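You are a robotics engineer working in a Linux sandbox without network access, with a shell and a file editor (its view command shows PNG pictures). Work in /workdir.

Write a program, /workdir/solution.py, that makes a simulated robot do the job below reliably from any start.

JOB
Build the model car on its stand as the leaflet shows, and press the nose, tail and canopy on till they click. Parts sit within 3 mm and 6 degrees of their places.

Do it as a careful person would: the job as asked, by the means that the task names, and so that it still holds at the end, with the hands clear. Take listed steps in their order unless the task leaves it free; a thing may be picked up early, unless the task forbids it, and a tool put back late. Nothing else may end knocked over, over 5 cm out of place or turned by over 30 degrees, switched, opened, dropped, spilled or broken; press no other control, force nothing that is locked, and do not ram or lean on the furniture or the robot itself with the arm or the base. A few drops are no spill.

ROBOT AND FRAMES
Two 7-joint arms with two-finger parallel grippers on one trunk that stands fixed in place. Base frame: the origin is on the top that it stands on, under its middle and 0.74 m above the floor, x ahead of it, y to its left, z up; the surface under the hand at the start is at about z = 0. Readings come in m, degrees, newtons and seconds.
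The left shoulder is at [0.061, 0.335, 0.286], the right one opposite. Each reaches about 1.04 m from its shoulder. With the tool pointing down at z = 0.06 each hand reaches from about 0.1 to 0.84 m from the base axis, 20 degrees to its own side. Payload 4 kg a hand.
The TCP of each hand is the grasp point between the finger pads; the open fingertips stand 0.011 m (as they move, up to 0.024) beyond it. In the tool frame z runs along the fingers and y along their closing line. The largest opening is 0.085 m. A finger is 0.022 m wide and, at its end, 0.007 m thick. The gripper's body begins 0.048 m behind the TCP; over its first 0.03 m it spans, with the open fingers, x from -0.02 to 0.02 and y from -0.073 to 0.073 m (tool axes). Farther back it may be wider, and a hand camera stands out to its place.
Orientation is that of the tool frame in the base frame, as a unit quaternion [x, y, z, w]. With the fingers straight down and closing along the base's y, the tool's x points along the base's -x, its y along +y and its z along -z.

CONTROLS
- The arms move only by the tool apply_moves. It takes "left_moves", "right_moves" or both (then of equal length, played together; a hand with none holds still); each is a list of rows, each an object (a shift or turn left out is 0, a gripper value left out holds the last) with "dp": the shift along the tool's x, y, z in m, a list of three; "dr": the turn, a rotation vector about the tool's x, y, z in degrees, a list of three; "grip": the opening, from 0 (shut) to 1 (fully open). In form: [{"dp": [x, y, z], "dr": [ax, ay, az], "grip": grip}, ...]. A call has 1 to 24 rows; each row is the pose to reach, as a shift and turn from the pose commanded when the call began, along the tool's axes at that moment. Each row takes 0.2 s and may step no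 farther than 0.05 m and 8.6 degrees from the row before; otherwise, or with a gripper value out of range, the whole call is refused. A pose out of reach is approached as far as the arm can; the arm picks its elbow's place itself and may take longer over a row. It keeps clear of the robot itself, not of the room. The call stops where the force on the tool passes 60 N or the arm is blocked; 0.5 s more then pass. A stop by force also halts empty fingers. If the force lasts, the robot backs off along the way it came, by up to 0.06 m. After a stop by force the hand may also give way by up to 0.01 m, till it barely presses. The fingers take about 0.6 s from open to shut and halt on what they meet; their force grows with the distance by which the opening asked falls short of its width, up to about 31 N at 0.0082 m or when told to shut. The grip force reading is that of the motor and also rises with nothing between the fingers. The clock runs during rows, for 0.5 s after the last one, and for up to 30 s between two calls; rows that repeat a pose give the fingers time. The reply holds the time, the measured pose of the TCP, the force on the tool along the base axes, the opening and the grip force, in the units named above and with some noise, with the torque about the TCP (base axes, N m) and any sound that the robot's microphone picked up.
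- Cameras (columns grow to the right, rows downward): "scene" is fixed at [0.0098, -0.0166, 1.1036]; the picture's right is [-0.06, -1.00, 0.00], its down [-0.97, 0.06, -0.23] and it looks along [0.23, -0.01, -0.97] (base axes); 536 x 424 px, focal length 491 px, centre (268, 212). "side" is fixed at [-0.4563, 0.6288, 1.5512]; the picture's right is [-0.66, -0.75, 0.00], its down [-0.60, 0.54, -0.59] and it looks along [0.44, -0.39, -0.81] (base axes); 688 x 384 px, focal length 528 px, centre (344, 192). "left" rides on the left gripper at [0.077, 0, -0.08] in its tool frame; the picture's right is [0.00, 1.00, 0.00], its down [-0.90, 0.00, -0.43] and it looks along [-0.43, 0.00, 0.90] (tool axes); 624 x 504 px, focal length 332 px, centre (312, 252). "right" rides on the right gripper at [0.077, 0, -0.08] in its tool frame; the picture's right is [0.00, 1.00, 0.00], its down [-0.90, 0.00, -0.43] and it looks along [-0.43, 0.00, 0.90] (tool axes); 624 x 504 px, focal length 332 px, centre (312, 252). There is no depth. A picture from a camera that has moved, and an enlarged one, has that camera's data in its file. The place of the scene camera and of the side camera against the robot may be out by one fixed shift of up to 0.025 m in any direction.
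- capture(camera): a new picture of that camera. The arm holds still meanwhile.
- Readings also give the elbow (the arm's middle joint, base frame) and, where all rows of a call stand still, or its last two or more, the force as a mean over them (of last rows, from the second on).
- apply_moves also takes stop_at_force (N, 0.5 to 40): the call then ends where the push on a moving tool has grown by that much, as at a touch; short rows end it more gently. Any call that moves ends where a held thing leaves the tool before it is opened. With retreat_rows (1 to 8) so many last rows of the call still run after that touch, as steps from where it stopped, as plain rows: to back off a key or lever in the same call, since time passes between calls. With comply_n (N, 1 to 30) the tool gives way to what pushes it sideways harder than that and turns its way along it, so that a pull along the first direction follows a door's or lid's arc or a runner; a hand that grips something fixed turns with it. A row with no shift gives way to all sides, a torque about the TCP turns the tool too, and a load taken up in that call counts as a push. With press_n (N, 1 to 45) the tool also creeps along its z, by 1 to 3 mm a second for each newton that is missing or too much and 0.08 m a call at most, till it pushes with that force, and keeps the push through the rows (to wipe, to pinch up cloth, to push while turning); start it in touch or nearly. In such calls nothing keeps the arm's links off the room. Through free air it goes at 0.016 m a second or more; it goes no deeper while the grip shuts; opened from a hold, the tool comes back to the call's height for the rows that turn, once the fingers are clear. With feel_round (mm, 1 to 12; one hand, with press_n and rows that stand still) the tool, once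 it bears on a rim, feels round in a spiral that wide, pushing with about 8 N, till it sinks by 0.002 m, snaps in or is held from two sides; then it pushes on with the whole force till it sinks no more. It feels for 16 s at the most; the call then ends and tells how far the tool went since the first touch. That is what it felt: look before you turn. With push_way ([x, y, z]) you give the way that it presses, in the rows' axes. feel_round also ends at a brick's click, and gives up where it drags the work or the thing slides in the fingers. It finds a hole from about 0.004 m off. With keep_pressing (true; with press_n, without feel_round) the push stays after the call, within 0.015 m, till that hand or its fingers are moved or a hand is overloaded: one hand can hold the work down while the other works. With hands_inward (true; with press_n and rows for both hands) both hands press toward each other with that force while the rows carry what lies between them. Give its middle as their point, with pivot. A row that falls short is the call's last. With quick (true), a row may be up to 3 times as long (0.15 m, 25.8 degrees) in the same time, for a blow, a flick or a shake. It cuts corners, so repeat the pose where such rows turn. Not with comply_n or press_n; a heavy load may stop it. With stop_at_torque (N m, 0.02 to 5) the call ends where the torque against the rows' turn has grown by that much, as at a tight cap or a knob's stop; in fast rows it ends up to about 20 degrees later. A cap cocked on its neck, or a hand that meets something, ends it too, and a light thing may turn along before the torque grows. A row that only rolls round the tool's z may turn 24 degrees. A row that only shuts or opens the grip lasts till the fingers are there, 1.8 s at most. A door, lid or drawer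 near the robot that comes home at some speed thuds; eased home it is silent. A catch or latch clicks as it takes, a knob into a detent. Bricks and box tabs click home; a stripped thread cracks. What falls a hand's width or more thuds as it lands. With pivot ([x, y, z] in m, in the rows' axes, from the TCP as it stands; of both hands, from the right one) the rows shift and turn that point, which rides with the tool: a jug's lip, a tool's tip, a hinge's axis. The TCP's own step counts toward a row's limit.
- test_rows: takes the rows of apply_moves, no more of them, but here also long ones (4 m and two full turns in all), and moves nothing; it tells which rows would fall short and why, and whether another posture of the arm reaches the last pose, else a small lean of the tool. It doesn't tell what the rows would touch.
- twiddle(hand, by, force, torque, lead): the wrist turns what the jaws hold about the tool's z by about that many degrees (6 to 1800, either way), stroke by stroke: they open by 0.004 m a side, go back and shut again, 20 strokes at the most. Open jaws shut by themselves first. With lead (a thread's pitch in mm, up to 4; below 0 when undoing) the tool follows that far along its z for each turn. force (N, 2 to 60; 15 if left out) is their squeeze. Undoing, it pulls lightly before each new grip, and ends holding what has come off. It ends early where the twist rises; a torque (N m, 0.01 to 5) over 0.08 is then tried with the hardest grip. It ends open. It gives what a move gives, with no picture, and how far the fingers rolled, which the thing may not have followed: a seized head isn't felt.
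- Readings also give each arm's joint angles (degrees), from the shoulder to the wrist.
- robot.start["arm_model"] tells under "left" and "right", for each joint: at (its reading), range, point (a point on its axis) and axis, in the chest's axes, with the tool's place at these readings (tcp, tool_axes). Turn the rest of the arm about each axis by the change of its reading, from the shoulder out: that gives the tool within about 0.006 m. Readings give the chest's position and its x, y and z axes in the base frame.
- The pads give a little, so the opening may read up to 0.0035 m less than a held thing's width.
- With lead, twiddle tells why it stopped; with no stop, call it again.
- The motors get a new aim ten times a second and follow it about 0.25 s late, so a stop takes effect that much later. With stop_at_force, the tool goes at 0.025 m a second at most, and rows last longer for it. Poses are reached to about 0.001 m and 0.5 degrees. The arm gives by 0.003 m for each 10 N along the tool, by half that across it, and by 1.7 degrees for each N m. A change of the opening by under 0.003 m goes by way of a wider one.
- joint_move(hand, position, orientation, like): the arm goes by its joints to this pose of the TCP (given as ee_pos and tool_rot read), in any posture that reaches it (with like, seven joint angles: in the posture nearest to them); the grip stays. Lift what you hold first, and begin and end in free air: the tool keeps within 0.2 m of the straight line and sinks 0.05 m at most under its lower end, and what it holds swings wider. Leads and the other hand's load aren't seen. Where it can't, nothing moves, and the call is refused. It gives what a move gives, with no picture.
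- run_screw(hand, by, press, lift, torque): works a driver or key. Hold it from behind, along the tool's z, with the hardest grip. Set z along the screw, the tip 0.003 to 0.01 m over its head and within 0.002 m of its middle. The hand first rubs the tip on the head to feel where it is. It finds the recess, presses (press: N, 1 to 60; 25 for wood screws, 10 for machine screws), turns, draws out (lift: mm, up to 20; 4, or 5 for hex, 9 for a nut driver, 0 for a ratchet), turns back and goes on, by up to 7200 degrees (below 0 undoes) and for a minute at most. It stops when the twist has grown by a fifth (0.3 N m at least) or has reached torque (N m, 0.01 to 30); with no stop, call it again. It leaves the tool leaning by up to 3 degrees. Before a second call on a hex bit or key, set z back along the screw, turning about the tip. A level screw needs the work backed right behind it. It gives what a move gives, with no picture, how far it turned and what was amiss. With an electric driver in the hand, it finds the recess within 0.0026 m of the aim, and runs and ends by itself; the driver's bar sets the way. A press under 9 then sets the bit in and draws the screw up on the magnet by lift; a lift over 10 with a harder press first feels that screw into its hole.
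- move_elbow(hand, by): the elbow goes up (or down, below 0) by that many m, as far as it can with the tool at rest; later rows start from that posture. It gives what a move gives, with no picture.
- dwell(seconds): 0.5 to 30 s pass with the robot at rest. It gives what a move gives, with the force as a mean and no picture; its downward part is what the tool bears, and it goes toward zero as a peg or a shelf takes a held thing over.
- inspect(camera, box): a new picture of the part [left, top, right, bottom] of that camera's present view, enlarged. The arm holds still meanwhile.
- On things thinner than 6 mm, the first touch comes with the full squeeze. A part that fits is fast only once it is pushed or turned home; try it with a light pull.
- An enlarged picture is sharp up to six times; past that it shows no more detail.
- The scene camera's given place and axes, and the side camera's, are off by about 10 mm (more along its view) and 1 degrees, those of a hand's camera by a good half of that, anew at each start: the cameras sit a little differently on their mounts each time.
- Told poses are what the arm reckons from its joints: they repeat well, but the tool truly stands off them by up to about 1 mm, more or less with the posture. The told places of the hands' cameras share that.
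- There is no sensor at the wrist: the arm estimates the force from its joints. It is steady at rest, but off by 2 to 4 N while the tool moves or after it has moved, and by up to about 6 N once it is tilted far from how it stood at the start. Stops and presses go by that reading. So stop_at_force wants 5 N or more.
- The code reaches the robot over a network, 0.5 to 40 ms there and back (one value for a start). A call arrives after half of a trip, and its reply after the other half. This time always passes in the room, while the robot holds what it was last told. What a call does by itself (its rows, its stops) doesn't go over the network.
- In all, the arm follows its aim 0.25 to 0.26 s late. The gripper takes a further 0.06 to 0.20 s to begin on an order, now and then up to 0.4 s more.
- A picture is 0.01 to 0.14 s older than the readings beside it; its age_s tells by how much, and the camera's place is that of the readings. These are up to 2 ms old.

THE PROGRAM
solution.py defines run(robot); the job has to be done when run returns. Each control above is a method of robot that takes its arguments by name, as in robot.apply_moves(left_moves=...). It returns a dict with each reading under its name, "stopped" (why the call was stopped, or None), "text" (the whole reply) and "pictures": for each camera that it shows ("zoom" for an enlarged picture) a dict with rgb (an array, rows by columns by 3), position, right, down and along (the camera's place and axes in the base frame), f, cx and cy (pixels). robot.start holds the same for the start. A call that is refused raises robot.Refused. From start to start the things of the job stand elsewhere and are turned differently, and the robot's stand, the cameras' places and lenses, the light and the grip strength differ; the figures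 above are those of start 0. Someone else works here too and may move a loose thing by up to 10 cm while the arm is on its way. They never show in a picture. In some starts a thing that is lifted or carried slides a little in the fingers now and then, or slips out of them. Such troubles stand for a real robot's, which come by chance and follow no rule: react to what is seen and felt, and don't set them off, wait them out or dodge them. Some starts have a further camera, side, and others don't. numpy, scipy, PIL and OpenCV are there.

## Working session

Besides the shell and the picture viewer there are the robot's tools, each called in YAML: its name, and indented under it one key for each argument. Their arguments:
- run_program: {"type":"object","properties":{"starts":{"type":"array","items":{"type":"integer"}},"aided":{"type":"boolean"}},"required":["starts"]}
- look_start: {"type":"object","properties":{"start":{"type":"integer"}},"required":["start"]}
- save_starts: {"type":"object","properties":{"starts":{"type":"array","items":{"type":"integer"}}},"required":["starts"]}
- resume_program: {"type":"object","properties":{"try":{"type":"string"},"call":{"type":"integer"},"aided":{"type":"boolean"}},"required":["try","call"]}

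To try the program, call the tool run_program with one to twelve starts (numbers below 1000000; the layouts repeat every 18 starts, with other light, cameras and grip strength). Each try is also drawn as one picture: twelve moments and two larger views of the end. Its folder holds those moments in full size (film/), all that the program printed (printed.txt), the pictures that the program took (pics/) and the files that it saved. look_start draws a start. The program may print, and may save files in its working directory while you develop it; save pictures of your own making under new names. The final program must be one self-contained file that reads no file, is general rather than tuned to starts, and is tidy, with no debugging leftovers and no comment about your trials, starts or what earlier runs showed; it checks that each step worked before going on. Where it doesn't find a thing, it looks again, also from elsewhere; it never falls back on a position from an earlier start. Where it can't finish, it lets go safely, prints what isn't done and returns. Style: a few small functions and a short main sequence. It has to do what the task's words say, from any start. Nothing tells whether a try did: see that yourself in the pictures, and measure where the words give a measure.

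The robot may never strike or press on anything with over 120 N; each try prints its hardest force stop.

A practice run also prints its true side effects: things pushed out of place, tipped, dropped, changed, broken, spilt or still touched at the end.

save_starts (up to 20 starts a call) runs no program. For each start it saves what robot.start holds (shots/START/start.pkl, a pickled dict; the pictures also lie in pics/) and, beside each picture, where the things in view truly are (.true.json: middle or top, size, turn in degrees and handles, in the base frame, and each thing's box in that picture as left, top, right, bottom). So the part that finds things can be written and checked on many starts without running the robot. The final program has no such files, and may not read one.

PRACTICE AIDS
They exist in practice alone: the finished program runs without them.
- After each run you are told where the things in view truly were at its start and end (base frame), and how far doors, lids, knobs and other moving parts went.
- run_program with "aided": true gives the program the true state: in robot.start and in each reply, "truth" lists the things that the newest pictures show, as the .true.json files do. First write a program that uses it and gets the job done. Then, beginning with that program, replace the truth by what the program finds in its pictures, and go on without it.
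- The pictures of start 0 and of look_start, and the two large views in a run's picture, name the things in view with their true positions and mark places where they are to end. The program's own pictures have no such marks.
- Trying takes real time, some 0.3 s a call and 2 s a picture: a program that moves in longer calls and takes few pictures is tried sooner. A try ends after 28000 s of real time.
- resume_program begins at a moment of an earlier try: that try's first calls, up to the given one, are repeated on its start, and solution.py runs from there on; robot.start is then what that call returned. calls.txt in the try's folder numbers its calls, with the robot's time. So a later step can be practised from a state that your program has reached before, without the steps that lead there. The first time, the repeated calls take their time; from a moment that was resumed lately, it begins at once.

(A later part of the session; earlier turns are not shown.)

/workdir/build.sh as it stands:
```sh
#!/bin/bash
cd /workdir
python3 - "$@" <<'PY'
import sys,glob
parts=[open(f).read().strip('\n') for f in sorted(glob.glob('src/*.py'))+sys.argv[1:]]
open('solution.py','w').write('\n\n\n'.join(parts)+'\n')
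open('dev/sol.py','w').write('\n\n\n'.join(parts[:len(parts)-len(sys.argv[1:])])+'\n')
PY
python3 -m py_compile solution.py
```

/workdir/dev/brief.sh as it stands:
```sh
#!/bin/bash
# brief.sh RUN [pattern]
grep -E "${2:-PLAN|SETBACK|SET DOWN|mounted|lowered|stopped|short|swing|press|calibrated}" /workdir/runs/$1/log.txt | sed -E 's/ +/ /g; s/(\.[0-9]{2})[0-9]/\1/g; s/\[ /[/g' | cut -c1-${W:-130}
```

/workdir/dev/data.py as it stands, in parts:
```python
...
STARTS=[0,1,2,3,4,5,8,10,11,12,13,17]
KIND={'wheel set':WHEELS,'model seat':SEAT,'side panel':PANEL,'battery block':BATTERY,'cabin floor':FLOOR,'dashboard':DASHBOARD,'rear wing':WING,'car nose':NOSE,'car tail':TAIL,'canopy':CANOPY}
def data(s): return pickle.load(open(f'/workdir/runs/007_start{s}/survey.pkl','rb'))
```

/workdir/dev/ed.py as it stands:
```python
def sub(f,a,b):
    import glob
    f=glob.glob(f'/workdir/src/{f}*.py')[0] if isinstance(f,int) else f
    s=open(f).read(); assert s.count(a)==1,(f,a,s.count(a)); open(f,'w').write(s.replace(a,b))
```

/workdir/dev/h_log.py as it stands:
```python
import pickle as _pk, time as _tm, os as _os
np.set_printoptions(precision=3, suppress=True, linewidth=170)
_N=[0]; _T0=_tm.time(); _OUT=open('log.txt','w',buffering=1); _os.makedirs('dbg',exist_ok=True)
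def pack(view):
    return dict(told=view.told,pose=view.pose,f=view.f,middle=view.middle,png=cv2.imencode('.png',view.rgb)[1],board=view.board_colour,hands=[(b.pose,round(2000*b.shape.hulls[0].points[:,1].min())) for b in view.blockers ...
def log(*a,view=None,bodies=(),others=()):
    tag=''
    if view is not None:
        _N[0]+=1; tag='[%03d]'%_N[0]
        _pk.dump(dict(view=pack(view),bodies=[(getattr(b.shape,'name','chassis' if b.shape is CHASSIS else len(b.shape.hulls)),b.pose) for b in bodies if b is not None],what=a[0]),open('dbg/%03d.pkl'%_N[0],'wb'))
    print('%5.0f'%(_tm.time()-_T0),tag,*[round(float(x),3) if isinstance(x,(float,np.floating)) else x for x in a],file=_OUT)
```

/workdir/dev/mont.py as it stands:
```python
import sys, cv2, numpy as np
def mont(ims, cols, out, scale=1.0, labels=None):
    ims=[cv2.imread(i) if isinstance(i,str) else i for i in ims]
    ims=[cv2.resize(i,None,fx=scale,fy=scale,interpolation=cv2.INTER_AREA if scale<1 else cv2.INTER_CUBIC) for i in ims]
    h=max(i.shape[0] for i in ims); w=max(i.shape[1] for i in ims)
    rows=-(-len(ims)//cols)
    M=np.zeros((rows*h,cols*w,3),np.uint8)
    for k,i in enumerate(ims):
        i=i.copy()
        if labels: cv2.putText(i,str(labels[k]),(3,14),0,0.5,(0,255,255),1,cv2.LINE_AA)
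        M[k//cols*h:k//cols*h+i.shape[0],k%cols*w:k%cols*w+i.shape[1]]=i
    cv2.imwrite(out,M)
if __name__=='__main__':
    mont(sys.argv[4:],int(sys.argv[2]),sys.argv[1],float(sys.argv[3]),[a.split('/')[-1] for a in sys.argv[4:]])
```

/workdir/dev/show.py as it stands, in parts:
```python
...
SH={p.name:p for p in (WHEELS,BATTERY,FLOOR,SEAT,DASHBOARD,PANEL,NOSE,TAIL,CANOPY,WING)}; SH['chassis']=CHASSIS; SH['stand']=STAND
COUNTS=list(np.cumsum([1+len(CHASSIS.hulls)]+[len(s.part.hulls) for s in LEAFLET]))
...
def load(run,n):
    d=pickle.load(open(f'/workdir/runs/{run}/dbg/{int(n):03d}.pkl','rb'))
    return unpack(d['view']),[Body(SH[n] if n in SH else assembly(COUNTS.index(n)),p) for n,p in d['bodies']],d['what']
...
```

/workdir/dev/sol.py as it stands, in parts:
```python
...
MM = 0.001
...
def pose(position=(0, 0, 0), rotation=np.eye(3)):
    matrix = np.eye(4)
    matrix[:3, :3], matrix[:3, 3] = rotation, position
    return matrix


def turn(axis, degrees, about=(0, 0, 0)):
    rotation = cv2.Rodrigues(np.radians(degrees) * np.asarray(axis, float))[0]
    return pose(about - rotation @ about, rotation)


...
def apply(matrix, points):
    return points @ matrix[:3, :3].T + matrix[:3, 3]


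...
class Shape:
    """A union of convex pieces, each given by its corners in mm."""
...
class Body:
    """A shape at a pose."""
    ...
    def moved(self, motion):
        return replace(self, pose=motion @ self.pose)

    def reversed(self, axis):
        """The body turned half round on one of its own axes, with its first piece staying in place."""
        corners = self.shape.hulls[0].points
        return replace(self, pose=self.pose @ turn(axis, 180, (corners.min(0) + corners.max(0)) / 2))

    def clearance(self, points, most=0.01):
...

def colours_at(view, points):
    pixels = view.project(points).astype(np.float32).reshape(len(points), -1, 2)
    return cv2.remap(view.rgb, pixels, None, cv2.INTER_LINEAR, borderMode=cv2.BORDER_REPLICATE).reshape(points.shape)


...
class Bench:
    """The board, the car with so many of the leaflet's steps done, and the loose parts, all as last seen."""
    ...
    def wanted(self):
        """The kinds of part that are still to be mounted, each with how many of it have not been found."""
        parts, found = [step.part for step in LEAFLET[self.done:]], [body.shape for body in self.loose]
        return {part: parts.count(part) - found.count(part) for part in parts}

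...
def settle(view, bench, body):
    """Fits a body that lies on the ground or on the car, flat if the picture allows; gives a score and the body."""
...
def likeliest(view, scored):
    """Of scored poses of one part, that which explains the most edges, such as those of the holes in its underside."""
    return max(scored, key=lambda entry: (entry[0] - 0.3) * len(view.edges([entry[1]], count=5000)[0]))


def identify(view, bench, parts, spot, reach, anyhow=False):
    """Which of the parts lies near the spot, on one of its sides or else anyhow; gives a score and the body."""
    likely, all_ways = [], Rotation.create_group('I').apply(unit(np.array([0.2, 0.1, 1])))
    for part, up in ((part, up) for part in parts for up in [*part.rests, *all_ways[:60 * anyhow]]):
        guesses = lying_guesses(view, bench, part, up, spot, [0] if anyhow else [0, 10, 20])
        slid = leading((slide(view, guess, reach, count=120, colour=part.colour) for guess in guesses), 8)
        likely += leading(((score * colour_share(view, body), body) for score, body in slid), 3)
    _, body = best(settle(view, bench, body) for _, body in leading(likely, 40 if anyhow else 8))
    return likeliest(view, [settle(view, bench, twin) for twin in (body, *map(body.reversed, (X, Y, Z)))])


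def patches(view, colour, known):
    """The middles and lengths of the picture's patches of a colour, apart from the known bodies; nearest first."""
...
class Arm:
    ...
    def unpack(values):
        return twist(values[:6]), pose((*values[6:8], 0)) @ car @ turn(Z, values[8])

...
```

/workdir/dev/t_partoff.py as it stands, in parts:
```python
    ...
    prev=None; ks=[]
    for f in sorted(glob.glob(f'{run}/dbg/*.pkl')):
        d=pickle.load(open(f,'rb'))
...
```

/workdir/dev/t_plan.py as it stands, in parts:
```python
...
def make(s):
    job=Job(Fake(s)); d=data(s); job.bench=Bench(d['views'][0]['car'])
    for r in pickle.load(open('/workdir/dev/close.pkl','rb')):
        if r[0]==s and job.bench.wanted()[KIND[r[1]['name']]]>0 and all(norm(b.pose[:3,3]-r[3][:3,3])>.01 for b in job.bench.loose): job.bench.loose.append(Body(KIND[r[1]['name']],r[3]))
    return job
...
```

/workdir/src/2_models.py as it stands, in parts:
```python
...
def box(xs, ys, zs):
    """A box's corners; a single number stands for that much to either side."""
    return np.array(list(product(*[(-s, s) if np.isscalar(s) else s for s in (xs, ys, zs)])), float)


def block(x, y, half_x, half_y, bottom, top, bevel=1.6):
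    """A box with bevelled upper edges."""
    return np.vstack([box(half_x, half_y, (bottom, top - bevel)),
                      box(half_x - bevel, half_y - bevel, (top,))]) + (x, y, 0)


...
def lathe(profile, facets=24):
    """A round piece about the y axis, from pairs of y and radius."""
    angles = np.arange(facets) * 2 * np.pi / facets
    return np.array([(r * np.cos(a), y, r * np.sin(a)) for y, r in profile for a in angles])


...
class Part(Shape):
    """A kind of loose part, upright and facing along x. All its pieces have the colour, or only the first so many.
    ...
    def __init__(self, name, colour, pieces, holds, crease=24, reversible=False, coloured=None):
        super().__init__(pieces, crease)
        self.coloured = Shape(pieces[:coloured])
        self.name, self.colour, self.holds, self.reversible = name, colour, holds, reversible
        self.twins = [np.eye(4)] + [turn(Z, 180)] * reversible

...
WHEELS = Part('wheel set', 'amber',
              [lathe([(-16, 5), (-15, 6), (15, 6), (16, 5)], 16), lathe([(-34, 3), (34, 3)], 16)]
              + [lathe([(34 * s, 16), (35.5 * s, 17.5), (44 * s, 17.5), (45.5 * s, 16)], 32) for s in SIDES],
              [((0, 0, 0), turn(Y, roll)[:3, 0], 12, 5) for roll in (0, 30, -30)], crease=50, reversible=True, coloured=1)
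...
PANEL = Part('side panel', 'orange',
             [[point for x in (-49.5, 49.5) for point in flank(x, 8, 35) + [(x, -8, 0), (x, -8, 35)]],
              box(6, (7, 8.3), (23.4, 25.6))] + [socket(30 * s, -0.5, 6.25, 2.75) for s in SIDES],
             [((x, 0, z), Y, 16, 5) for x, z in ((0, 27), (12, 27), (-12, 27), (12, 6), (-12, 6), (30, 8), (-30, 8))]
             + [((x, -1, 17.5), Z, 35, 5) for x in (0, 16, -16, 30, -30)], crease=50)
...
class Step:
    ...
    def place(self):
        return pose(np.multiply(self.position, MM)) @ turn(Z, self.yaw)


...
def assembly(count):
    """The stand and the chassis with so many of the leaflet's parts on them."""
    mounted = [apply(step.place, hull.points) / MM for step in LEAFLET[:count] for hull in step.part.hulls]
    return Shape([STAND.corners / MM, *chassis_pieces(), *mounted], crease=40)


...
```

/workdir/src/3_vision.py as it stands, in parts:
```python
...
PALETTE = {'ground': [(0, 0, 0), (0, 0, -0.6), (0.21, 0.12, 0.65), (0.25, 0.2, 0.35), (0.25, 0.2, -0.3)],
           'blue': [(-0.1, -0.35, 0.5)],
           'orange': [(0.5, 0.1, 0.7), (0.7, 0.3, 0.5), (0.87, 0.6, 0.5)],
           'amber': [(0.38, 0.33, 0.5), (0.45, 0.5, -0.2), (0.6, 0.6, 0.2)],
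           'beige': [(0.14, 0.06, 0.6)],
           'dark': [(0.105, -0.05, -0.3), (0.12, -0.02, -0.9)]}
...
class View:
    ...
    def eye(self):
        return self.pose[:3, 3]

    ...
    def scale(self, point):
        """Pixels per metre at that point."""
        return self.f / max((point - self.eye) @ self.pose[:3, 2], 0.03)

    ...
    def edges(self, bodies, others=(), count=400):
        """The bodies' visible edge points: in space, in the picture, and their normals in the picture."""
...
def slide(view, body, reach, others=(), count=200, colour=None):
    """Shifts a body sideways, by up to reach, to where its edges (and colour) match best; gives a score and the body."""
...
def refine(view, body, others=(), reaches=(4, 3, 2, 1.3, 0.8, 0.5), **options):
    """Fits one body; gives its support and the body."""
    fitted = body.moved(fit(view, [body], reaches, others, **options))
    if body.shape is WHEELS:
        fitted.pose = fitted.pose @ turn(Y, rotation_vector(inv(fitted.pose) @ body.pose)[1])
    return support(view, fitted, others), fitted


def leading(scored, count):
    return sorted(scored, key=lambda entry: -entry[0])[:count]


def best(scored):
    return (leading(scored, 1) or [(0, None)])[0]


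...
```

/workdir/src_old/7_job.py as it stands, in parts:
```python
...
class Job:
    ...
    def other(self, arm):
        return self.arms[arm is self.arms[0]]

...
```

View /workdir/v/a.png

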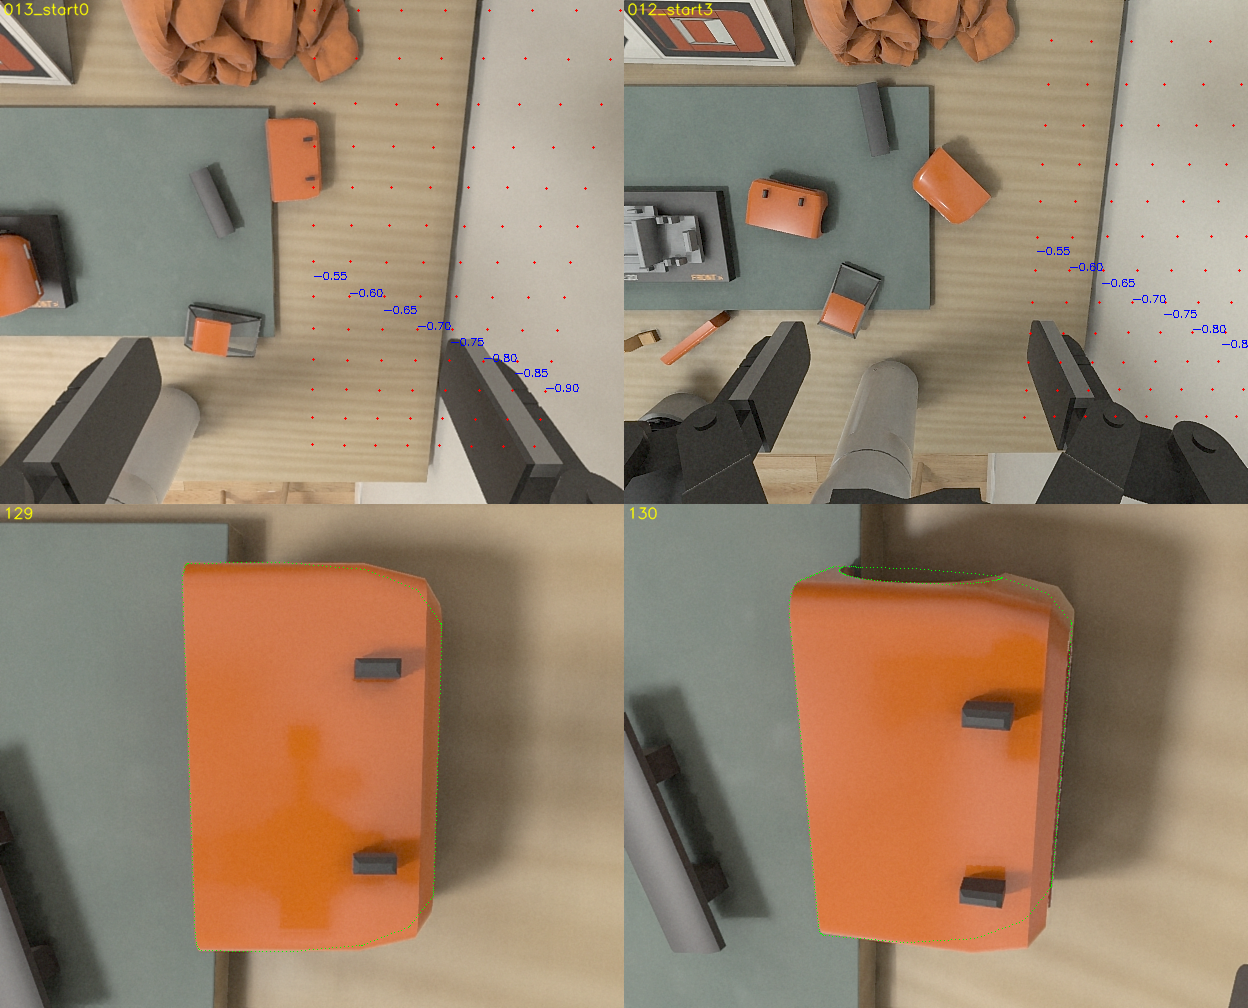

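```bash
cd /workdir; cat dev/data.py dev/t_find.py; ls shots; W=100 dev/brief.sh 013_start0 "found (dash|nose|tail)"; W=100 dev/brief.sh 013_start17 "found (dash|nose|tail)"; ls shots/0 shots/0/pics 2>/dev/null| head -20
```

```text
from show import *
STARTS=[0,1,2,3,4,5,8,10,11,12,13,17]
KIND={'wheel set':WHEELS,'model seat':SEAT,'side panel':PANEL,'battery block':BATTERY,'cabin floor':FLOOR,'dashboard':DASHBOARD,'rear wing':WING,'car nose':NOSE,'car tail':TAIL,'canopy':CANOPY}
def data(s): return pickle.load(open(f'/workdir/runs/007_start{s}/survey.pkl','rb'))
from data import *
import time
from multiprocessing import Pool
def bcol(v,car): return np.median(colours_at(v,apply(car,np.array(list(product(range(-160,161,8),range(-100,121,8),[12])))*MM)[np.array([abs(x)>140 or abs(y)>76 for x,y in product(range(-160,161,8),range(-100,121,8))])]),0)
def err(b,t): return norm(b.centre-t['centre'])/MM, (0 if b.shape is WHEELS else np.degrees(np.arccos(np.clip(b.pose[2,2],-1,1)))-t['tilt']), (np.degrees(np.arctan2(b.pose[1,0],b.pose[0,0]))-t['yaw']+(180 if b.shape is PANEL else 0)+90)%(180 if b.shape.reversible else 360)-90
def one(s):
    d=data(s); out=[]; found=[]; t0=time.time(); B={}; n=0
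    for w in d['views']:
        v=unpack(w['wide']); car=w['car']
        if w['arm'] not in B: B[w['arm']]=bcol(v,car)
        v.board_colour=B[w['arm']]
        for colour in list(PALETTE)[1:]:
            tried=[]
            while True:
                missing=[p for p in KIND.values() if p.colour==colour and sum(b.shape is p for b in found)<sum(st.part is p for st in LEAFLET)]
                P=[(sp,L) for sp,L in patches(v,colour,found+[Body(STAND,car),Body(CHASSIS,car)]) if abs(sp[1]-v.eye[1])<0.19 and 0.05<sp[0]<car[0,3]+0.22 and all(norm(sp-q)>0.008 for q in tried)]
                if not P or not missing: break
                sp,L=P[0]; tried.append(sp); n+=1
                t,z=min(w['zooms'],key=lambda z:norm(z[0]['centre']-sp),default=(None,None))
                real=t is not None and norm(t['centre']-sp)<0.045
                z=unpack(z) if real else v; z.board_colour=v.board_colour
                sc,b=identify(z,car,missing,sp,0.008+0.15*L,found)
                e=err(b,t) if real else (99,0,0); ok=real and KIND[t['name']] is b.shape and e[0]<4 and abs(e[1])<4 and abs(e[2])<4
                if not ok or sc<0.6: out.append(f"{s} {'ok ' if ok else 'BAD'} {colour} {sp[:2].round(2)} {b.shape.name} {sc:.2f} | {t['name'] if real else None} {np.round(e)}")
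                if sc>0.45: found.append(b)
    out.append(f'{s} found {len(found)} zooms {n} {time.time()-t0:.0f}s')
    return out
def close(s):
    d=data(s); out=[]; B={w['arm']:bcol(unpack(w['wide']),w['car']) for w in d['views'][::2]}
    for t,p in d['close']:
        v=unpack(p); part=KIND[t['name']]; c=np.array(t['centre']); t0=time.time()
        k=0 if c[1]>d['views'][0]['car'][1,3] else 2; v.board_colour=B[d['views'][k]['arm']]
        sc,b=identify(v,d['views'][k]['car'],[part],c,0.02)
        out.append((s,t,sc,b.pose,p,time.time()-t0))
    return out
if __name__=='__main__':
    if sys.argv[1]=='wide':
        for o in Pool(2).map(one,STARTS): print('\n'.join(o))
    else:
        res=sum(Pool(2).map(close,STARTS),[]); pickle.dump(res,open('close.pkl','wb'))
        for n in KIND:
            r=[(s,sc,err(Body(KIND[n],P),t),dt) for s,t,sc,P,_,dt in res if t['name']==n]
            print(n,'t%.1f'%np.mean([x[3] for x in r]),'score',np.percentile([x[1] for x in r],[0,20,50]).round(2),' '.join('%d:%.2f%s'%(s,sc,np.round(e)) for s,sc,e,_ in r if e[0]>2.6 or abs(e[1])>2 or abs(e[2])>2))
0
1
10
11
12
13
14
15
16
17
2
3
4
5
6
7
8
9
 49 [009] found nose 0.72 [0.20 -0.31 0.02] [0. -0. 1.]
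 71 [012] found dashboard 0.31 [0.44 -0.18 0.02] [-1. 0. 0.]
 83 [014] found tail 0.63 [0.43 -0.52 0.02] [0.22 -0.01 0.97]
 100 [018] found dashboard 0.46 [0.22 -0.35 0.01] [-0.30 -0. -0.95]
 332 [086] found dashboard 0.75 [0.14 0.00 0.01 ] [0. 0. 1.]
 524 [121] found nose 0.47 [0.43 -0.52 0.02] [-0.22 0. -0.97]
 535 [122] found nose 0.80 [0.20 -0.31 0.02] [0. -0. 1.]
 596 [132] found tail 0.74 [0.43 -0.52 0.02] [0.22 0.00 0.97]
 609 [136] found nose 0.12 [0.25 -0.16 0.05] [1. -0. 0.]
 618 [138] found nose 0.24 [0.28 -0.20 0.05] [1. -0. 0.]
 668 [148] found nose 0.25 [0.29 -0.20 0.04] [-0.22 0. -0.97]
 713 [156] found nose 0.77 [0.30 -0.18 0.07] [-0.32 0.00 0.94]
 45 [009] found tail 0.92 [0.37 -0.39 0.03] [-0. -0. 1.]
 56 [010] found nose 0.55 [0.16 -0.37 0.02] [0.04 -0.14 0.98]
 344 [095] found dashboard 0.14 [0.04 -0.01 0.01 ] [0.81 0. 0.57]
 359 [100] found dashboard 0.81 [0.14 -0.05 0.01 ] [-0. 0. 1.]
 366 [102] found tail 0.75 [0.37 -0.39 0.03] [0. 0. 1.]
 393 [104] found nose 0.32 [0.16 -0.37 0.02] [0.05 -0.13 0.99 ]
 446 [111] found nose 0.73 [0.16 -0.37 0.02] [0.06 -0.15 0.98]
 452 [112] found dashboard 0.82 [0.14 -0.06 0.01 ] [0. 0. 1.]
 605 [145] found nose 0.72 [0.14 -0.39 0.01] [-0. 0. 1.]
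 660 [152] found nose 0.70 [0.38 0.07 0.03] [-0.11 -0.12 0.98]
shots/0:
pics
start.pkl

shots/0/pics:
000_left.json
000_left.png
000_left.true.json
000_right.json
000_right.png
000_right.true.json
000_scene.json
000_scene.png
000_scene.true.json
000_side.json
000_side.png
000_side.true.json
```

```bash
cd /workdir; W=150 dev/brief.sh 013_start12 "." | awk '$1>=216 && $1<=245 || $1>=409 && $1<=482 || /found side/' | cut -c1-150; python3 dev/show.py 013_start12 3 0.75 $(grep -E "before pick" runs/013_start12/log.txt | awk '$1>=216 && $1<=245 || $1>=409 && $1<=440 {gsub(/[][]/,"",$2); printf "%s ",$2}') 013_start0:103
```

```text
 80 [016] found side panel 0.77 [0.42 -0.38 0.03 ] [0.11 -0.04 0.99]
 123 [028] found side panel 0.82 [0.16 0.18 0.00] [0. -1. 0.]
 216 [060] mounted battery block 0.75 [-0.45 -0.18 0.12] [-0.00 -0.08 0.10] 0.62 [-0.48 2.53 5.45]
 216 PLAN cabin floor right 4.71 0.05 [0.26 0. -0.96] 0 214.9
 222 [061] before pick 0.83 [-0.99 -1.96 -0. ] [-0. -0. -0.00]
 225 stopped right stopped in row 11 (right hand): the force on the tool changed by as much as was asked; the commanded pose now lies on the row's lin
 225 short [-0.68 -0.40 -9.50] [77.2 68.5 27. 42.3 -39.6 65. -121.6] [0.8 -0.1 0.7]
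 225 SETBACK something is in the way of the cabin floor
 232 [062] survey [0.30 0.38 0. ] None
 233 [063] found cabin floor 0.14 [0.29 0.43 0.00] [-0. -0. 1.]
 235 [064] found cabin floor 0.14 [0.26 0.43 0.00] [0.02 -0. -1. ]
 236 [065] found cabin floor 0.87 [0.25 0.34 0.02 ] [0. 0. 1.]
 236 PLAN cabin floor right 5.95 0.05 [0.00 0. -1. ] 0 237.7
 242 [066] before pick 0.82 [-0.86 -2.09 -0. ] [-0. -0. -0.02]
 245 gripped 0.05 0.05 23.1 [-1.8 1.5 1. ] [-0.27 -0.21 0.26]
 409 PLAN side panel right 2.78 0.03 [0.25 0.96 0. ] 1 453.3
 414 [114] before pick 0.86 [-0.13 -0.81 0.60] [-0.85 -179.98 0.18]
 414 SETBACK the side panel lies otherwise
 418 PLAN side panel left 6.41 0.03 [-0.5 0.86 0. ] 1 358.4
 426 [115] before pick 0.98 [0.04 0.36 -0.60] [0.85 179.95 -0.18]
 426 SETBACK the side panel lies otherwise
 429 PLAN side panel right 2.78 0.03 [0.25 0.96 0. ] 1 470.8
 437 [116] before pick 0.93 [-0.04 -0.41 -0. ] [-0. -0.00 0. ]
 440 gripped 0.03 0.03 22.6 [1.5 0.2 1.4] [0.60 0.46 -0.12]
 442 [117] held 1.0 [0.17 -0.20 -0.29] [-0.05 0.06 0.45]
 450 [118] held 0.99 [0.21 -0.17 0.24] [-0.26 -0.06 0.05]
 454 gripped 0.01 0.01 23.0 [0.9 2.5 0.8] [-0.16 0.69 -0.67]
 466 [119] held 0.91 [0.30 0.08 -0.51] [-4.12 2.52 -1.14]
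 467 SET DOWN [0.39 0.24 0.03 ] [0. 0. 1.]
 472 [120] held 1.0 [-0.03 -0.23 1.27] [4.09 -2.81 1.43 ]
 481 PLAN side panel left 1.41 0.01 [0.00 0. -1. ] 0 538.1
```

View /workdir/v/a.png

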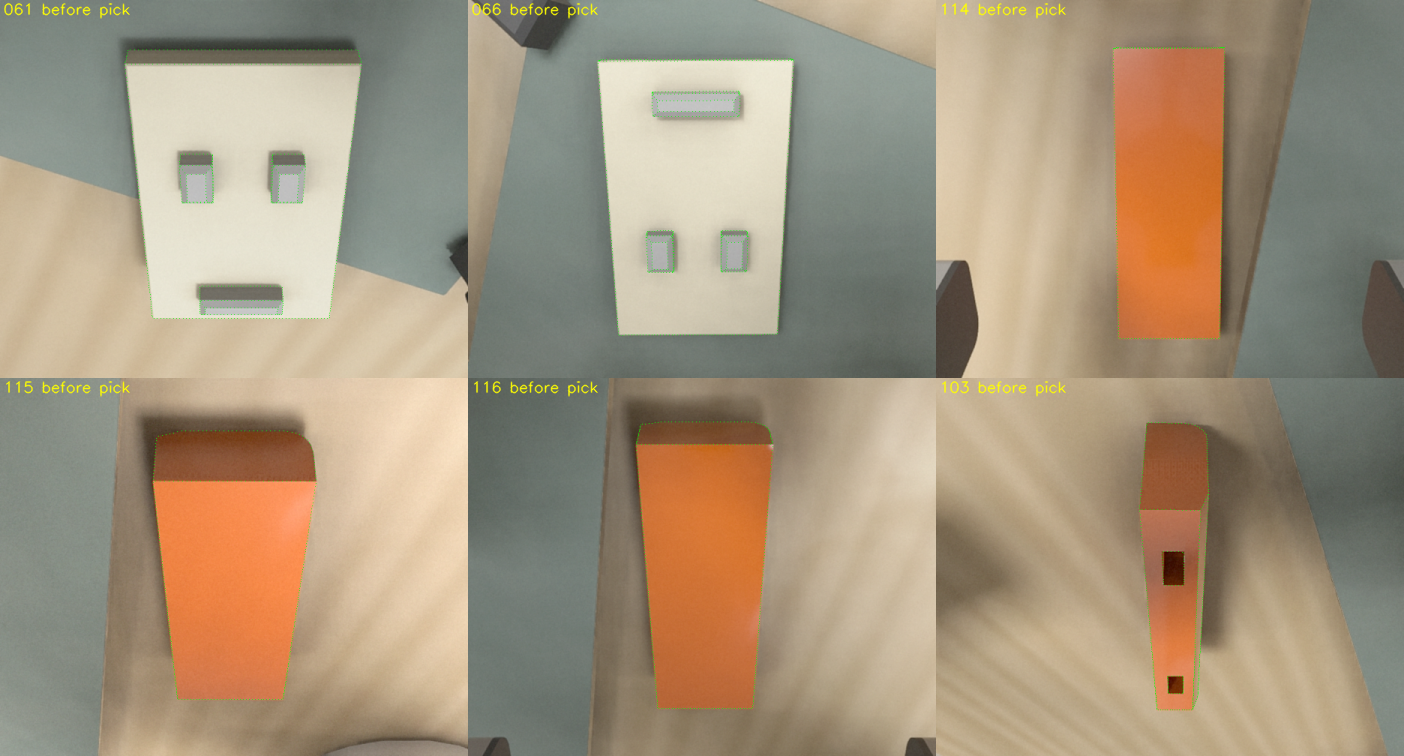

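```bash
cd /workdir && PYTHONPATH=dev python3 - <<'E'
from ed import sub
sub(4,'''    _, body = best(settle(view, bench, body) for _, body in leading(likely, 40 if anyhow else 8))
    return likeliest(view, [settle(view, bench, twin) for twin in (body, *map(body.reversed, (X, Y, Z)))])
''','''    score, body = best(settle(view, bench, body) for _, body in leading(likely, 40 if anyhow else 8))
    if DOUBTFUL < score < 0.75:
        leaned = [body.moved(turn(axis, 11, body.centre)) for axis in lathe([(0, 1)], 6)[:, [0, 2, 1]]]
        score, body = best([(score, body), *(settle(view, bench, slide(view, guess, 0.004)[1]) for guess in leaned)])
    alike = [Body(part, body.pose @ pose(body.shape.core.centre - part.core.centre))
             for part in parts if np.allclose(part.core.half, body.shape.core.half, atol=2 * MM)]
    return likeliest(view, [(score, body)] + [settle(view, bench, other.reversed(axis)) for other in alike for axis in (0 * X, X, Y, Z)])
''')
sub(4,'''def colours_at(view, points):''','''DOUBTFUL, SURE = 0.25, 0.55


def colours_at(view, points):''')
sub(1,'''        """The body turned half round on one of its own axes, with its first piece staying in place."""
        corners = self.shape.hulls[0].points
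        return replace(self, pose=self.pose @ turn(axis, 180, (corners.min(0) + corners.max(0)) / 2))
''','''        """The part turned half round on one of its own axes, with its core staying in place."""
        return replace(self, pose=self.pose @ turn(axis, 180, self.shape.core.centre))
''')
sub(2,"self.coloured = Shape(pieces[:coloured])","self.core, self.coloured = Shape(pieces[:1]), Shape(pieces[:coloured])")
E
./build.sh dev/h_log.py; cd dev; cat > t_find.py <<'E'
from data import *
import time
from multiprocessing import Pool
CLOSE=pickle.load(open('/workdir/dev/close.pkl','rb'))
def bcol(v,car): return np.median(colours_at(v,apply(car,np.array(list(product(range(-160,161,8),range(-100,121,8),[12])))*MM)[np.array([abs(x)>140 or abs(y)>76 for x,y in product(range(-160,161,8),range(-100,121,8))])]),0)
def err(b,t): return norm(b.centre-t['centre'])/MM, (0 if b.shape is WHEELS else np.degrees(np.arccos(np.clip(b.pose[2,2],-1,1)))-t['tilt']), (np.degrees(np.arctan2(b.pose[1,0],b.pose[0,0]))-t['yaw']+(180 if b.shape is PANEL else 0)+90)%(180 if b.shape.reversible else 360)-90
def one(s):
    d=data(s); out=[]; t0=time.time(); B={}; n=0; bench=Bench(d['views'][0]['car']); found=bench.loose
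    for w in d['views']:
        v=unpack(w['wide']); car=w['car']
        if w['arm'] not in B: B[w['arm']]=bcol(v,car)
        v.board_colour=B[w['arm']]
        for colour in list(PALETTE)[1:]:
            tried=[]
            while True:
                parts=[p for p in KIND.values() if p.colour==colour]
                P=[(sp,L) for sp,L in patches(v,colour,found+[bench.built]) if abs(sp[1]-v.eye[1])<0.19 and 0.05<sp[0]<car[0,3]+0.22 and all(norm(sp-q)>0.008 for q in tried)]
                if not P or not any(bench.wanted()[p]>0 for p in parts): break
                sp,L=P[0]; tried.append(sp); n+=1
                t,z=min(w['zooms'],key=lambda z:norm(z[0]['centre']-sp),default=(None,None))
                real=t is not None and norm(t['centre']-sp)<0.045
                z=unpack(z) if real else v; z.board_colour=v.board_colour
                sc,b=identify(z,bench,parts,sp,0.008+0.15*L)
                e=err(b,t) if real else (99,0,0); ok=real and KIND[t['name']] is b.shape and e[0]<4 and abs(e[1])<4 and abs(e[2])<4
                if (not ok and sc>0.25) or ok and sc<0.6: out.append(f"{s} {'ok ' if ok else 'BAD'} {sp[:2].round(2)} {b.shape.name} {sc:.2f} | {t['name'] if real else None} {np.round(e)}")
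                if sc>0.45: found.append(b)
    out.append(f'{s} found {len(found)} zooms {n} {time.time()-t0:.0f}s')
    return out
def close(s):
    d=data(s); out=[]; B={w['arm']:bcol(unpack(w['wide']),w['car']) for w in d['views'][::2]}
    for t,p in d['close']:
        v=unpack(p); part=KIND[t['name']]; c=np.array(t['centre']); t0=time.time()
        k=0 if c[1]>d['views'][0]['car'][1,3] else 2; v.board_colour=B[d['views'][k]['arm']]
        sc,b=identify(v,Bench(d['views'][k]['car']),[p for p in KIND.values() if p.colour==part.colour],c,0.02)
        out.append((s,t,sc,b,time.time()-t0))
    return [(s,t['name'],sc,b.shape is KIND[t['name']],err(b,t),dt) for s,t,sc,b,dt in out]
if __name__=='__main__':
    if sys.argv[1]=='wide':
        for o in Pool(2).map(one,STARTS): print('\n'.join(o))
    else:
        res=sum(Pool(2).map(close,STARTS),[])
        for n in KIND:
            r=[x for x in res if x[1]==n]
            print(n,'t%.1f'%np.mean([x[5] for x in r]),'score',np.percentile([x[2] for x in r],[0,20,50]).round(2),' '.join('%d:%.2f%s%s'%(s,sc,np.round(e),'' if ok else 'KIND') for s,_,sc,ok,e,_ in r if e[0]>2.6 or abs(e[1])>2 or abs(e[2])>2 or not ok))
E
OMP_NUM_THREADS=1 timeout 570 python3 t_find.py wide
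```

```text
0 BAD [0.46 0.07] battery block 0.57 | battery block [  2. 178.  -0.]
0 BAD [ 0.46 -0.17] dashboard 0.35 | side panel [20. 88. 14.]
0 BAD [ 0.22 -0.38] dashboard 0.29 | canopy [ 40.  88. 102.]
0 found 13 zooms 15 43s
1 ok  [ 0.21 -0.43] canopy 0.56 | canopy [ 1. -0.  0.]
1 found 13 zooms 13 40s
2 BAD [0.45 0.15] dashboard 0.40 | side panel [21. 90. 90.]
2 found 13 zooms 15 45s
3 BAD [0.35 0.31] dashboard 0.38 | None [99  0  0]
3 BAD [ 0.05 -0.03] rear wing 0.37 | None [99  0  0]
3 BAD [ 0.46 -0.33] rear wing 0.74 | rear wing [ 1.  8. -0.]
3 found 13 zooms 15 38s
4 BAD [ 0.33 -0.01] side panel 0.69 | side panel [  2.   0. 180.]
4 BAD [ 0.45 -0.25] rear wing 0.80 | rear wing [1. 8. 0.]
4 found 13 zooms 14 31s
5 BAD [ 0.44 -0.17] dashboard 0.28 | side panel [16. 86. 33.]
5 found 13 zooms 14 29s
8 found 13 zooms 13 30s
10 ok  [ 0.2 -0.4] canopy 0.60 | canopy [ 1. -0. -0.]
10 found 13 zooms 13 35s
11 BAD [ 0.43 -0.1 ] side panel 0.74 | side panel [  3.   7. 181.]
11 BAD [ 0.47 -0.33] rear wing 0.81 | rear wing [1. 9. 0.]
11 found 13 zooms 13 32s
12 ok  [0.19 0.39] dashboard 0.57 | dashboard [1. 1. 0.]
12 found 13 zooms 14 35s
13 ok  [ 0.15 -0.19] nose 0.59 | car nose [1. 0. 1.]
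13 found 13 zooms 13 34s
17 ok  [ 0.17 -0.38] nose 0.57 | car nose [ 2.  0. -1.]
17 ok  [ 0.19 -0.48] canopy 0.50 | canopy [1. 0. 0.]
17 found 13 zooms 13 35s
```

```bash
cd /workdir/dev; OMP_NUM_THREADS=1 timeout 570 python3 t_find.py close
```

```text
wheel set t1.0 score [0.66 0.75 0.8 ] 5:0.75[ 2.  0. -3.]
model seat t0.8 score [0.86 0.9  0.94] 
side panel t4.6 score [0.57 0.75 0.83] 10:0.61[  2. 179. 180.]
battery block t0.7 score [0.65 0.77 0.79] 
cabin floor t0.7 score [0.64 0.76 0.88] 
dashboard t1.4 score [0.6  0.7  0.77] 
rear wing t1.0 score [0.75 0.78 0.87] 
car nose t4.9 score [0.65 0.69 0.75] 1:0.65[ 0. -2. -0.]
car tail t3.5 score [0.58 0.63 0.72] 
canopy t4.7 score [0.58 0.66 0.83] 
```

```bash
cd /workdir/dev; cat > t_twins.py <<'E'
from show import *
import collections
res=collections.defaultdict(list)
for run in sorted(glob.glob('/workdir/runs/'+sys.argv[1])):
    for f in sorted(glob.glob(f'{run}/dbg/*.pkl')):
        d=pickle.load(open(f,'rb'))
        if d['what'] not in('held','before pick','mounted') or d['bodies'][0][0] not in sys.argv[2:]: continue
        n,P=d['bodies'][0]; v=unpack(d['view']); b=Body(SH[n],P)
        o=[Body(assembly(COUNTS.index(c)),C) for c,C in d['bodies'][1:]]
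        r=[refine(v,b.reversed(a),o) for a in (0*X,X,Y,Z)]
        m=np.array([(s-0.3)*len(v.edges([q],o,count=5000)[0]) for s,q in r])
        res[n,d['what']].append([r[0][0]-max(x[0] for x in r[1:4-b.shape.reversible]),m[1:4-b.shape.reversible].max()/m[0]])
for k in sorted(res):
    a=np.array(res[k]); print(k,len(a),'score lead',np.sort(a[:,0])[:8].round(2),'ratio',np.sort(a[:,1])[::-1][:8].round(2))
E
OMP_NUM_THREADS=1 python3 t_twins.py '01[23]*' 'side panel' 'battery block'; cd ..; python3 dev/show.py 013_start12 3 0.75 $(grep -A3 "PLAN batt" runs/013_start12/log.txt | awk '/\] (before|held)/{gsub(/[][]/,"",$2); printf "%s ",$2}') $(grep -A3 "PLAN batt" runs/013_start0/log.txt | awk '/\] (before)/{gsub(/[][]/,"",$2); printf "013_start0:%s ",$2}')
```

```text
('battery block', 'before pick') 6 score lead [-0.01 -0.    0.    0.01  0.02  0.02] ratio [1.01 1.01 1.   0.99 0.97 0.95]
('battery block', 'held') 18 score lead [-0.02 -0.   -0.    0.    0.    0.    0.    0.  ] ratio [1.2  1.01 1.01 1.01 1.   1.   1.   1.  ]
('battery block', 'mounted') 7 score lead [-0.33 -0.14 -0.05 -0.05 -0.04 -0.01  0.02] ratio [2.29 1.43 1.17 1.12 1.12 1.02 0.97]
('side panel', 'before pick') 19 score lead [-0.08  0.    0.01  0.04  0.05  0.05  0.07  0.09] ratio [1.32 1.31 1.1  1.07 1.   0.95 0.92 0.89]
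('side panel', 'held') 50 score lead [-0.07  0.05  0.05  0.06  0.07  0.08  0.08  0.08] ratio [1.5  1.41 1.25 0.96 0.92 0.92 0.88 0.81]
('side panel', 'mounted') 15 score lead [-0.04  0.06  0.08  0.08  0.08  0.08  0.11  0.15] ratio [1.06 1.06 0.9  0.88 0.87 0.87 0.86 0.84]
```

View /workdir/v/a.png

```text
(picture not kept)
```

```bash
cd /workdir && PYTHONPATH=dev python3 - <<'E'
from ed import sub
sub(2,"""BATTERY = Part('battery block', 'blue', [np.vstack([block(0, 0, 24, 18, 0.6, 10, 0.5), box(23.4, 17.4, (0,))])],
""","""BATTERY = Part('battery block', 'blue',
               [np.vstack([block(0, 0, 24, 18, 0.6, 10, 0.5), box(23.4, 17.4, (0,))])]
               + [box(0.45, 16.3, (9, 10.2)) + (x, 0, 0) for x in (-12, 0, 12)],
""")
E
./build.sh dev/h_log.py; cd dev; cat > t_twins.py <<'E'
from t_find import *
import collections
rows=[]
def table(v,b,o=()):
    out=[]
    for a in (0*X,X,Y,Z)[:4-b.shape.reversible]:
        s,q=refine(v,b.reversed(a),o); px=v.edges([q],o,count=5000)[1]
        out.append((s,len(px),len(np.unique(np.rint(px/(1.5*MM*v.scale(q.centre))),axis=0))))
    return np.array(out)
for run in sorted(glob.glob('/workdir/runs/01[23]*')):
    for f in sorted(glob.glob(f'{run}/dbg/*.pkl')):
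        d=pickle.load(open(f,'rb'))
        if d['what'] not in('held','before pick') or d['bodies'][0][0] not in ('side panel','battery block'): continue
        n,P=d['bodies'][0]; rows.append((n,d['what'],f[14:-4],table(unpack(d['view']),Body(SH[n],P))))
for s in STARTS:
    d=data(s)
    for r in CLOSE:
        if r[0]==s and r[1]['name'] in ('side panel','battery block'):
            t=r[1]; b=Body(KIND[t['name']],r[3]); b=min((b.reversed(a) for a in (0*X,X,Y,Z)),key=lambda q:abs(err(q,t)[1])+abs(err(q,t)[2]))
            rows.append((t['name'],'close',s,table(unpack(r[4]),b)))
            for w in d['views']:
                for u,z in w['zooms']:
                    if norm(np.subtract(u['centre'],t['centre']))<.005: rows.append((t['name'],'wide',s,table(unpack(z),b)))
pickle.dump(rows,open('/tmp/twins.pkl','wb'))
E
OMP_NUM_THREADS=1 python3 t_twins.py; cat > /tmp/t4.py <<'E'
import pickle,numpy as np
rows=pickle.load(open('/tmp/twins.pkl','rb'))
for n in ('side panel','battery block'):
  for col in (1,2):
    for p in (0,0.15,0.3,0.45,0.6):
        out=[]
        for w in ('wide','close','before pick','held'):
            r=np.sort([ (lambda m:m[0]/m[1:].max())(t[:,0]*t[:,col]**p) for a,b,_,t in rows if a==n and b==w])
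            out.append(f'{w} {(r<1).sum()}/{len(r)} {r[:3].round(2)}')
        print(n[:4],col,p,*out)
E
python3 /tmp/t4.py
```

```text
side 1 0 wide 2/35 [0.89 0.99 1.01] close 2/24 [0.63 0.96 1.03] before pick 1/19 [0.92 1.   1.01] held 1/50 [0.92 1.06 1.06]
side 1 0.15 wide 3/35 [0.89 0.92 0.97] close 2/24 [0.65 0.93 1.02] before pick 2/19 [0.97 0.99 1.  ] held 0/50 [1.02 1.06 1.06]
side 1 0.3 wide 3/35 [0.85 0.89 0.92] close 3/24 [0.68 0.91 0.97] before pick 1/19 [0.93 1.   1.04] held 0/50 [1.06 1.06 1.07]
side 1 0.45 wide 4/35 [0.79 0.88 0.89] close 4/24 [0.66 0.89 0.91] before pick 2/19 [0.89 0.98 1.  ] held 3/50 [0.93 0.98 0.99]
side 1 0.6 wide 6/35 [0.73 0.84 0.89] close 5/24 [0.6  0.8  0.87] before pick 4/19 [0.85 0.87 0.96] held 4/50 [0.8  0.82 0.86]
side 2 0 wide 2/35 [0.89 0.99 1.01] close 2/24 [0.63 0.96 1.03] before pick 1/19 [0.92 1.   1.01] held 1/50 [0.92 1.06 1.06]
side 2 0.15 wide 3/35 [0.91 0.94 0.98] close 2/24 [0.64 0.93 1.06] before pick 1/19 [1.   1.   1.02] held 0/50 [1.02 1.06 1.06]
side 2 0.3 wide 4/35 [0.87 0.92 0.97] close 2/24 [0.64 0.9  1.04] before pick 0/19 [1.   1.03 1.04] held 0/50 [1.06 1.07 1.07]
side 2 0.45 wide 5/35 [0.81 0.91 0.94] close 3/24 [0.65 0.87 1.  ] before pick 0/19 [1.   1.03 1.04] held 0/50 [1.06 1.07 1.07]
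side 2 0.6 wide 8/35 [0.75 0.84 0.92] close 4/24 [0.64 0.85 0.96] before pick 2/19 [0.96 0.97 1.  ] held 2/50 [0.96 0.99 1.03]
batt 1 0 wide 0/17 [1.03 1.03 1.05] close 2/12 [0.99 1.   1.02] before pick 2/6 [0.97 0.97 1.  ] held 1/18 [0.99 1.04 1.04]
batt 1 0.15 wide 0/17 [1.09 1.09 1.11] close 0/12 [1.05 1.05 1.08] before pick 0/6 [1.03 1.03 1.07] held 0/18 [1.09 1.12 1.13]
batt 1 0.3 wide 0/17 [1.15 1.15 1.18] close 0/12 [1.11 1.11 1.14] before pick 0/6 [1.1  1.1  1.13] held 0/18 [1.19 1.2  1.23]
batt 1 0.45 wide 0/17 [1.21 1.22 1.25] close 0/12 [1.17 1.18 1.2 ] before pick 0/6 [1.17 1.17 1.21] held 0/18 [1.29 1.31 1.33]
batt 1 0.6 wide 0/17 [1.28 1.29 1.32] close 0/12 [1.24 1.24 1.27] before pick 0/6 [1.24 1.24 1.28] held 0/18 [1.38 1.44 1.44]
batt 2 0 wide 0/17 [1.03 1.03 1.05] close 2/12 [0.99 1.   1.02] before pick 2/6 [0.97 0.97 1.  ] held 1/18 [0.99 1.04 1.04]
batt 2 0.15 wide 0/17 [1.1  1.11 1.11] close 0/12 [1.05 1.07 1.08] before pick 0/6 [1.04 1.04 1.06] held 0/18 [1.08 1.12 1.13]
batt 2 0.3 wide 0/17 [1.17 1.18 1.19] close 0/12 [1.1  1.14 1.15] before pick 0/6 [1.12 1.12 1.13] held 0/18 [1.18 1.21 1.22]
batt 2 0.45 wide 0/17 [1.25 1.27 1.27] close 0/12 [1.17 1.22 1.22] before pick 0/6 [1.18 1.21 1.21] held 0/18 [1.29 1.3  1.32]
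batt 2 0.6 wide 0/17 [1.33 1.35 1.36] close 0/12 [1.23 1.3  1.31] before pick 0/6 [1.25 1.3  1.31] held 0/18 [1.4  1.41 1.42]
```

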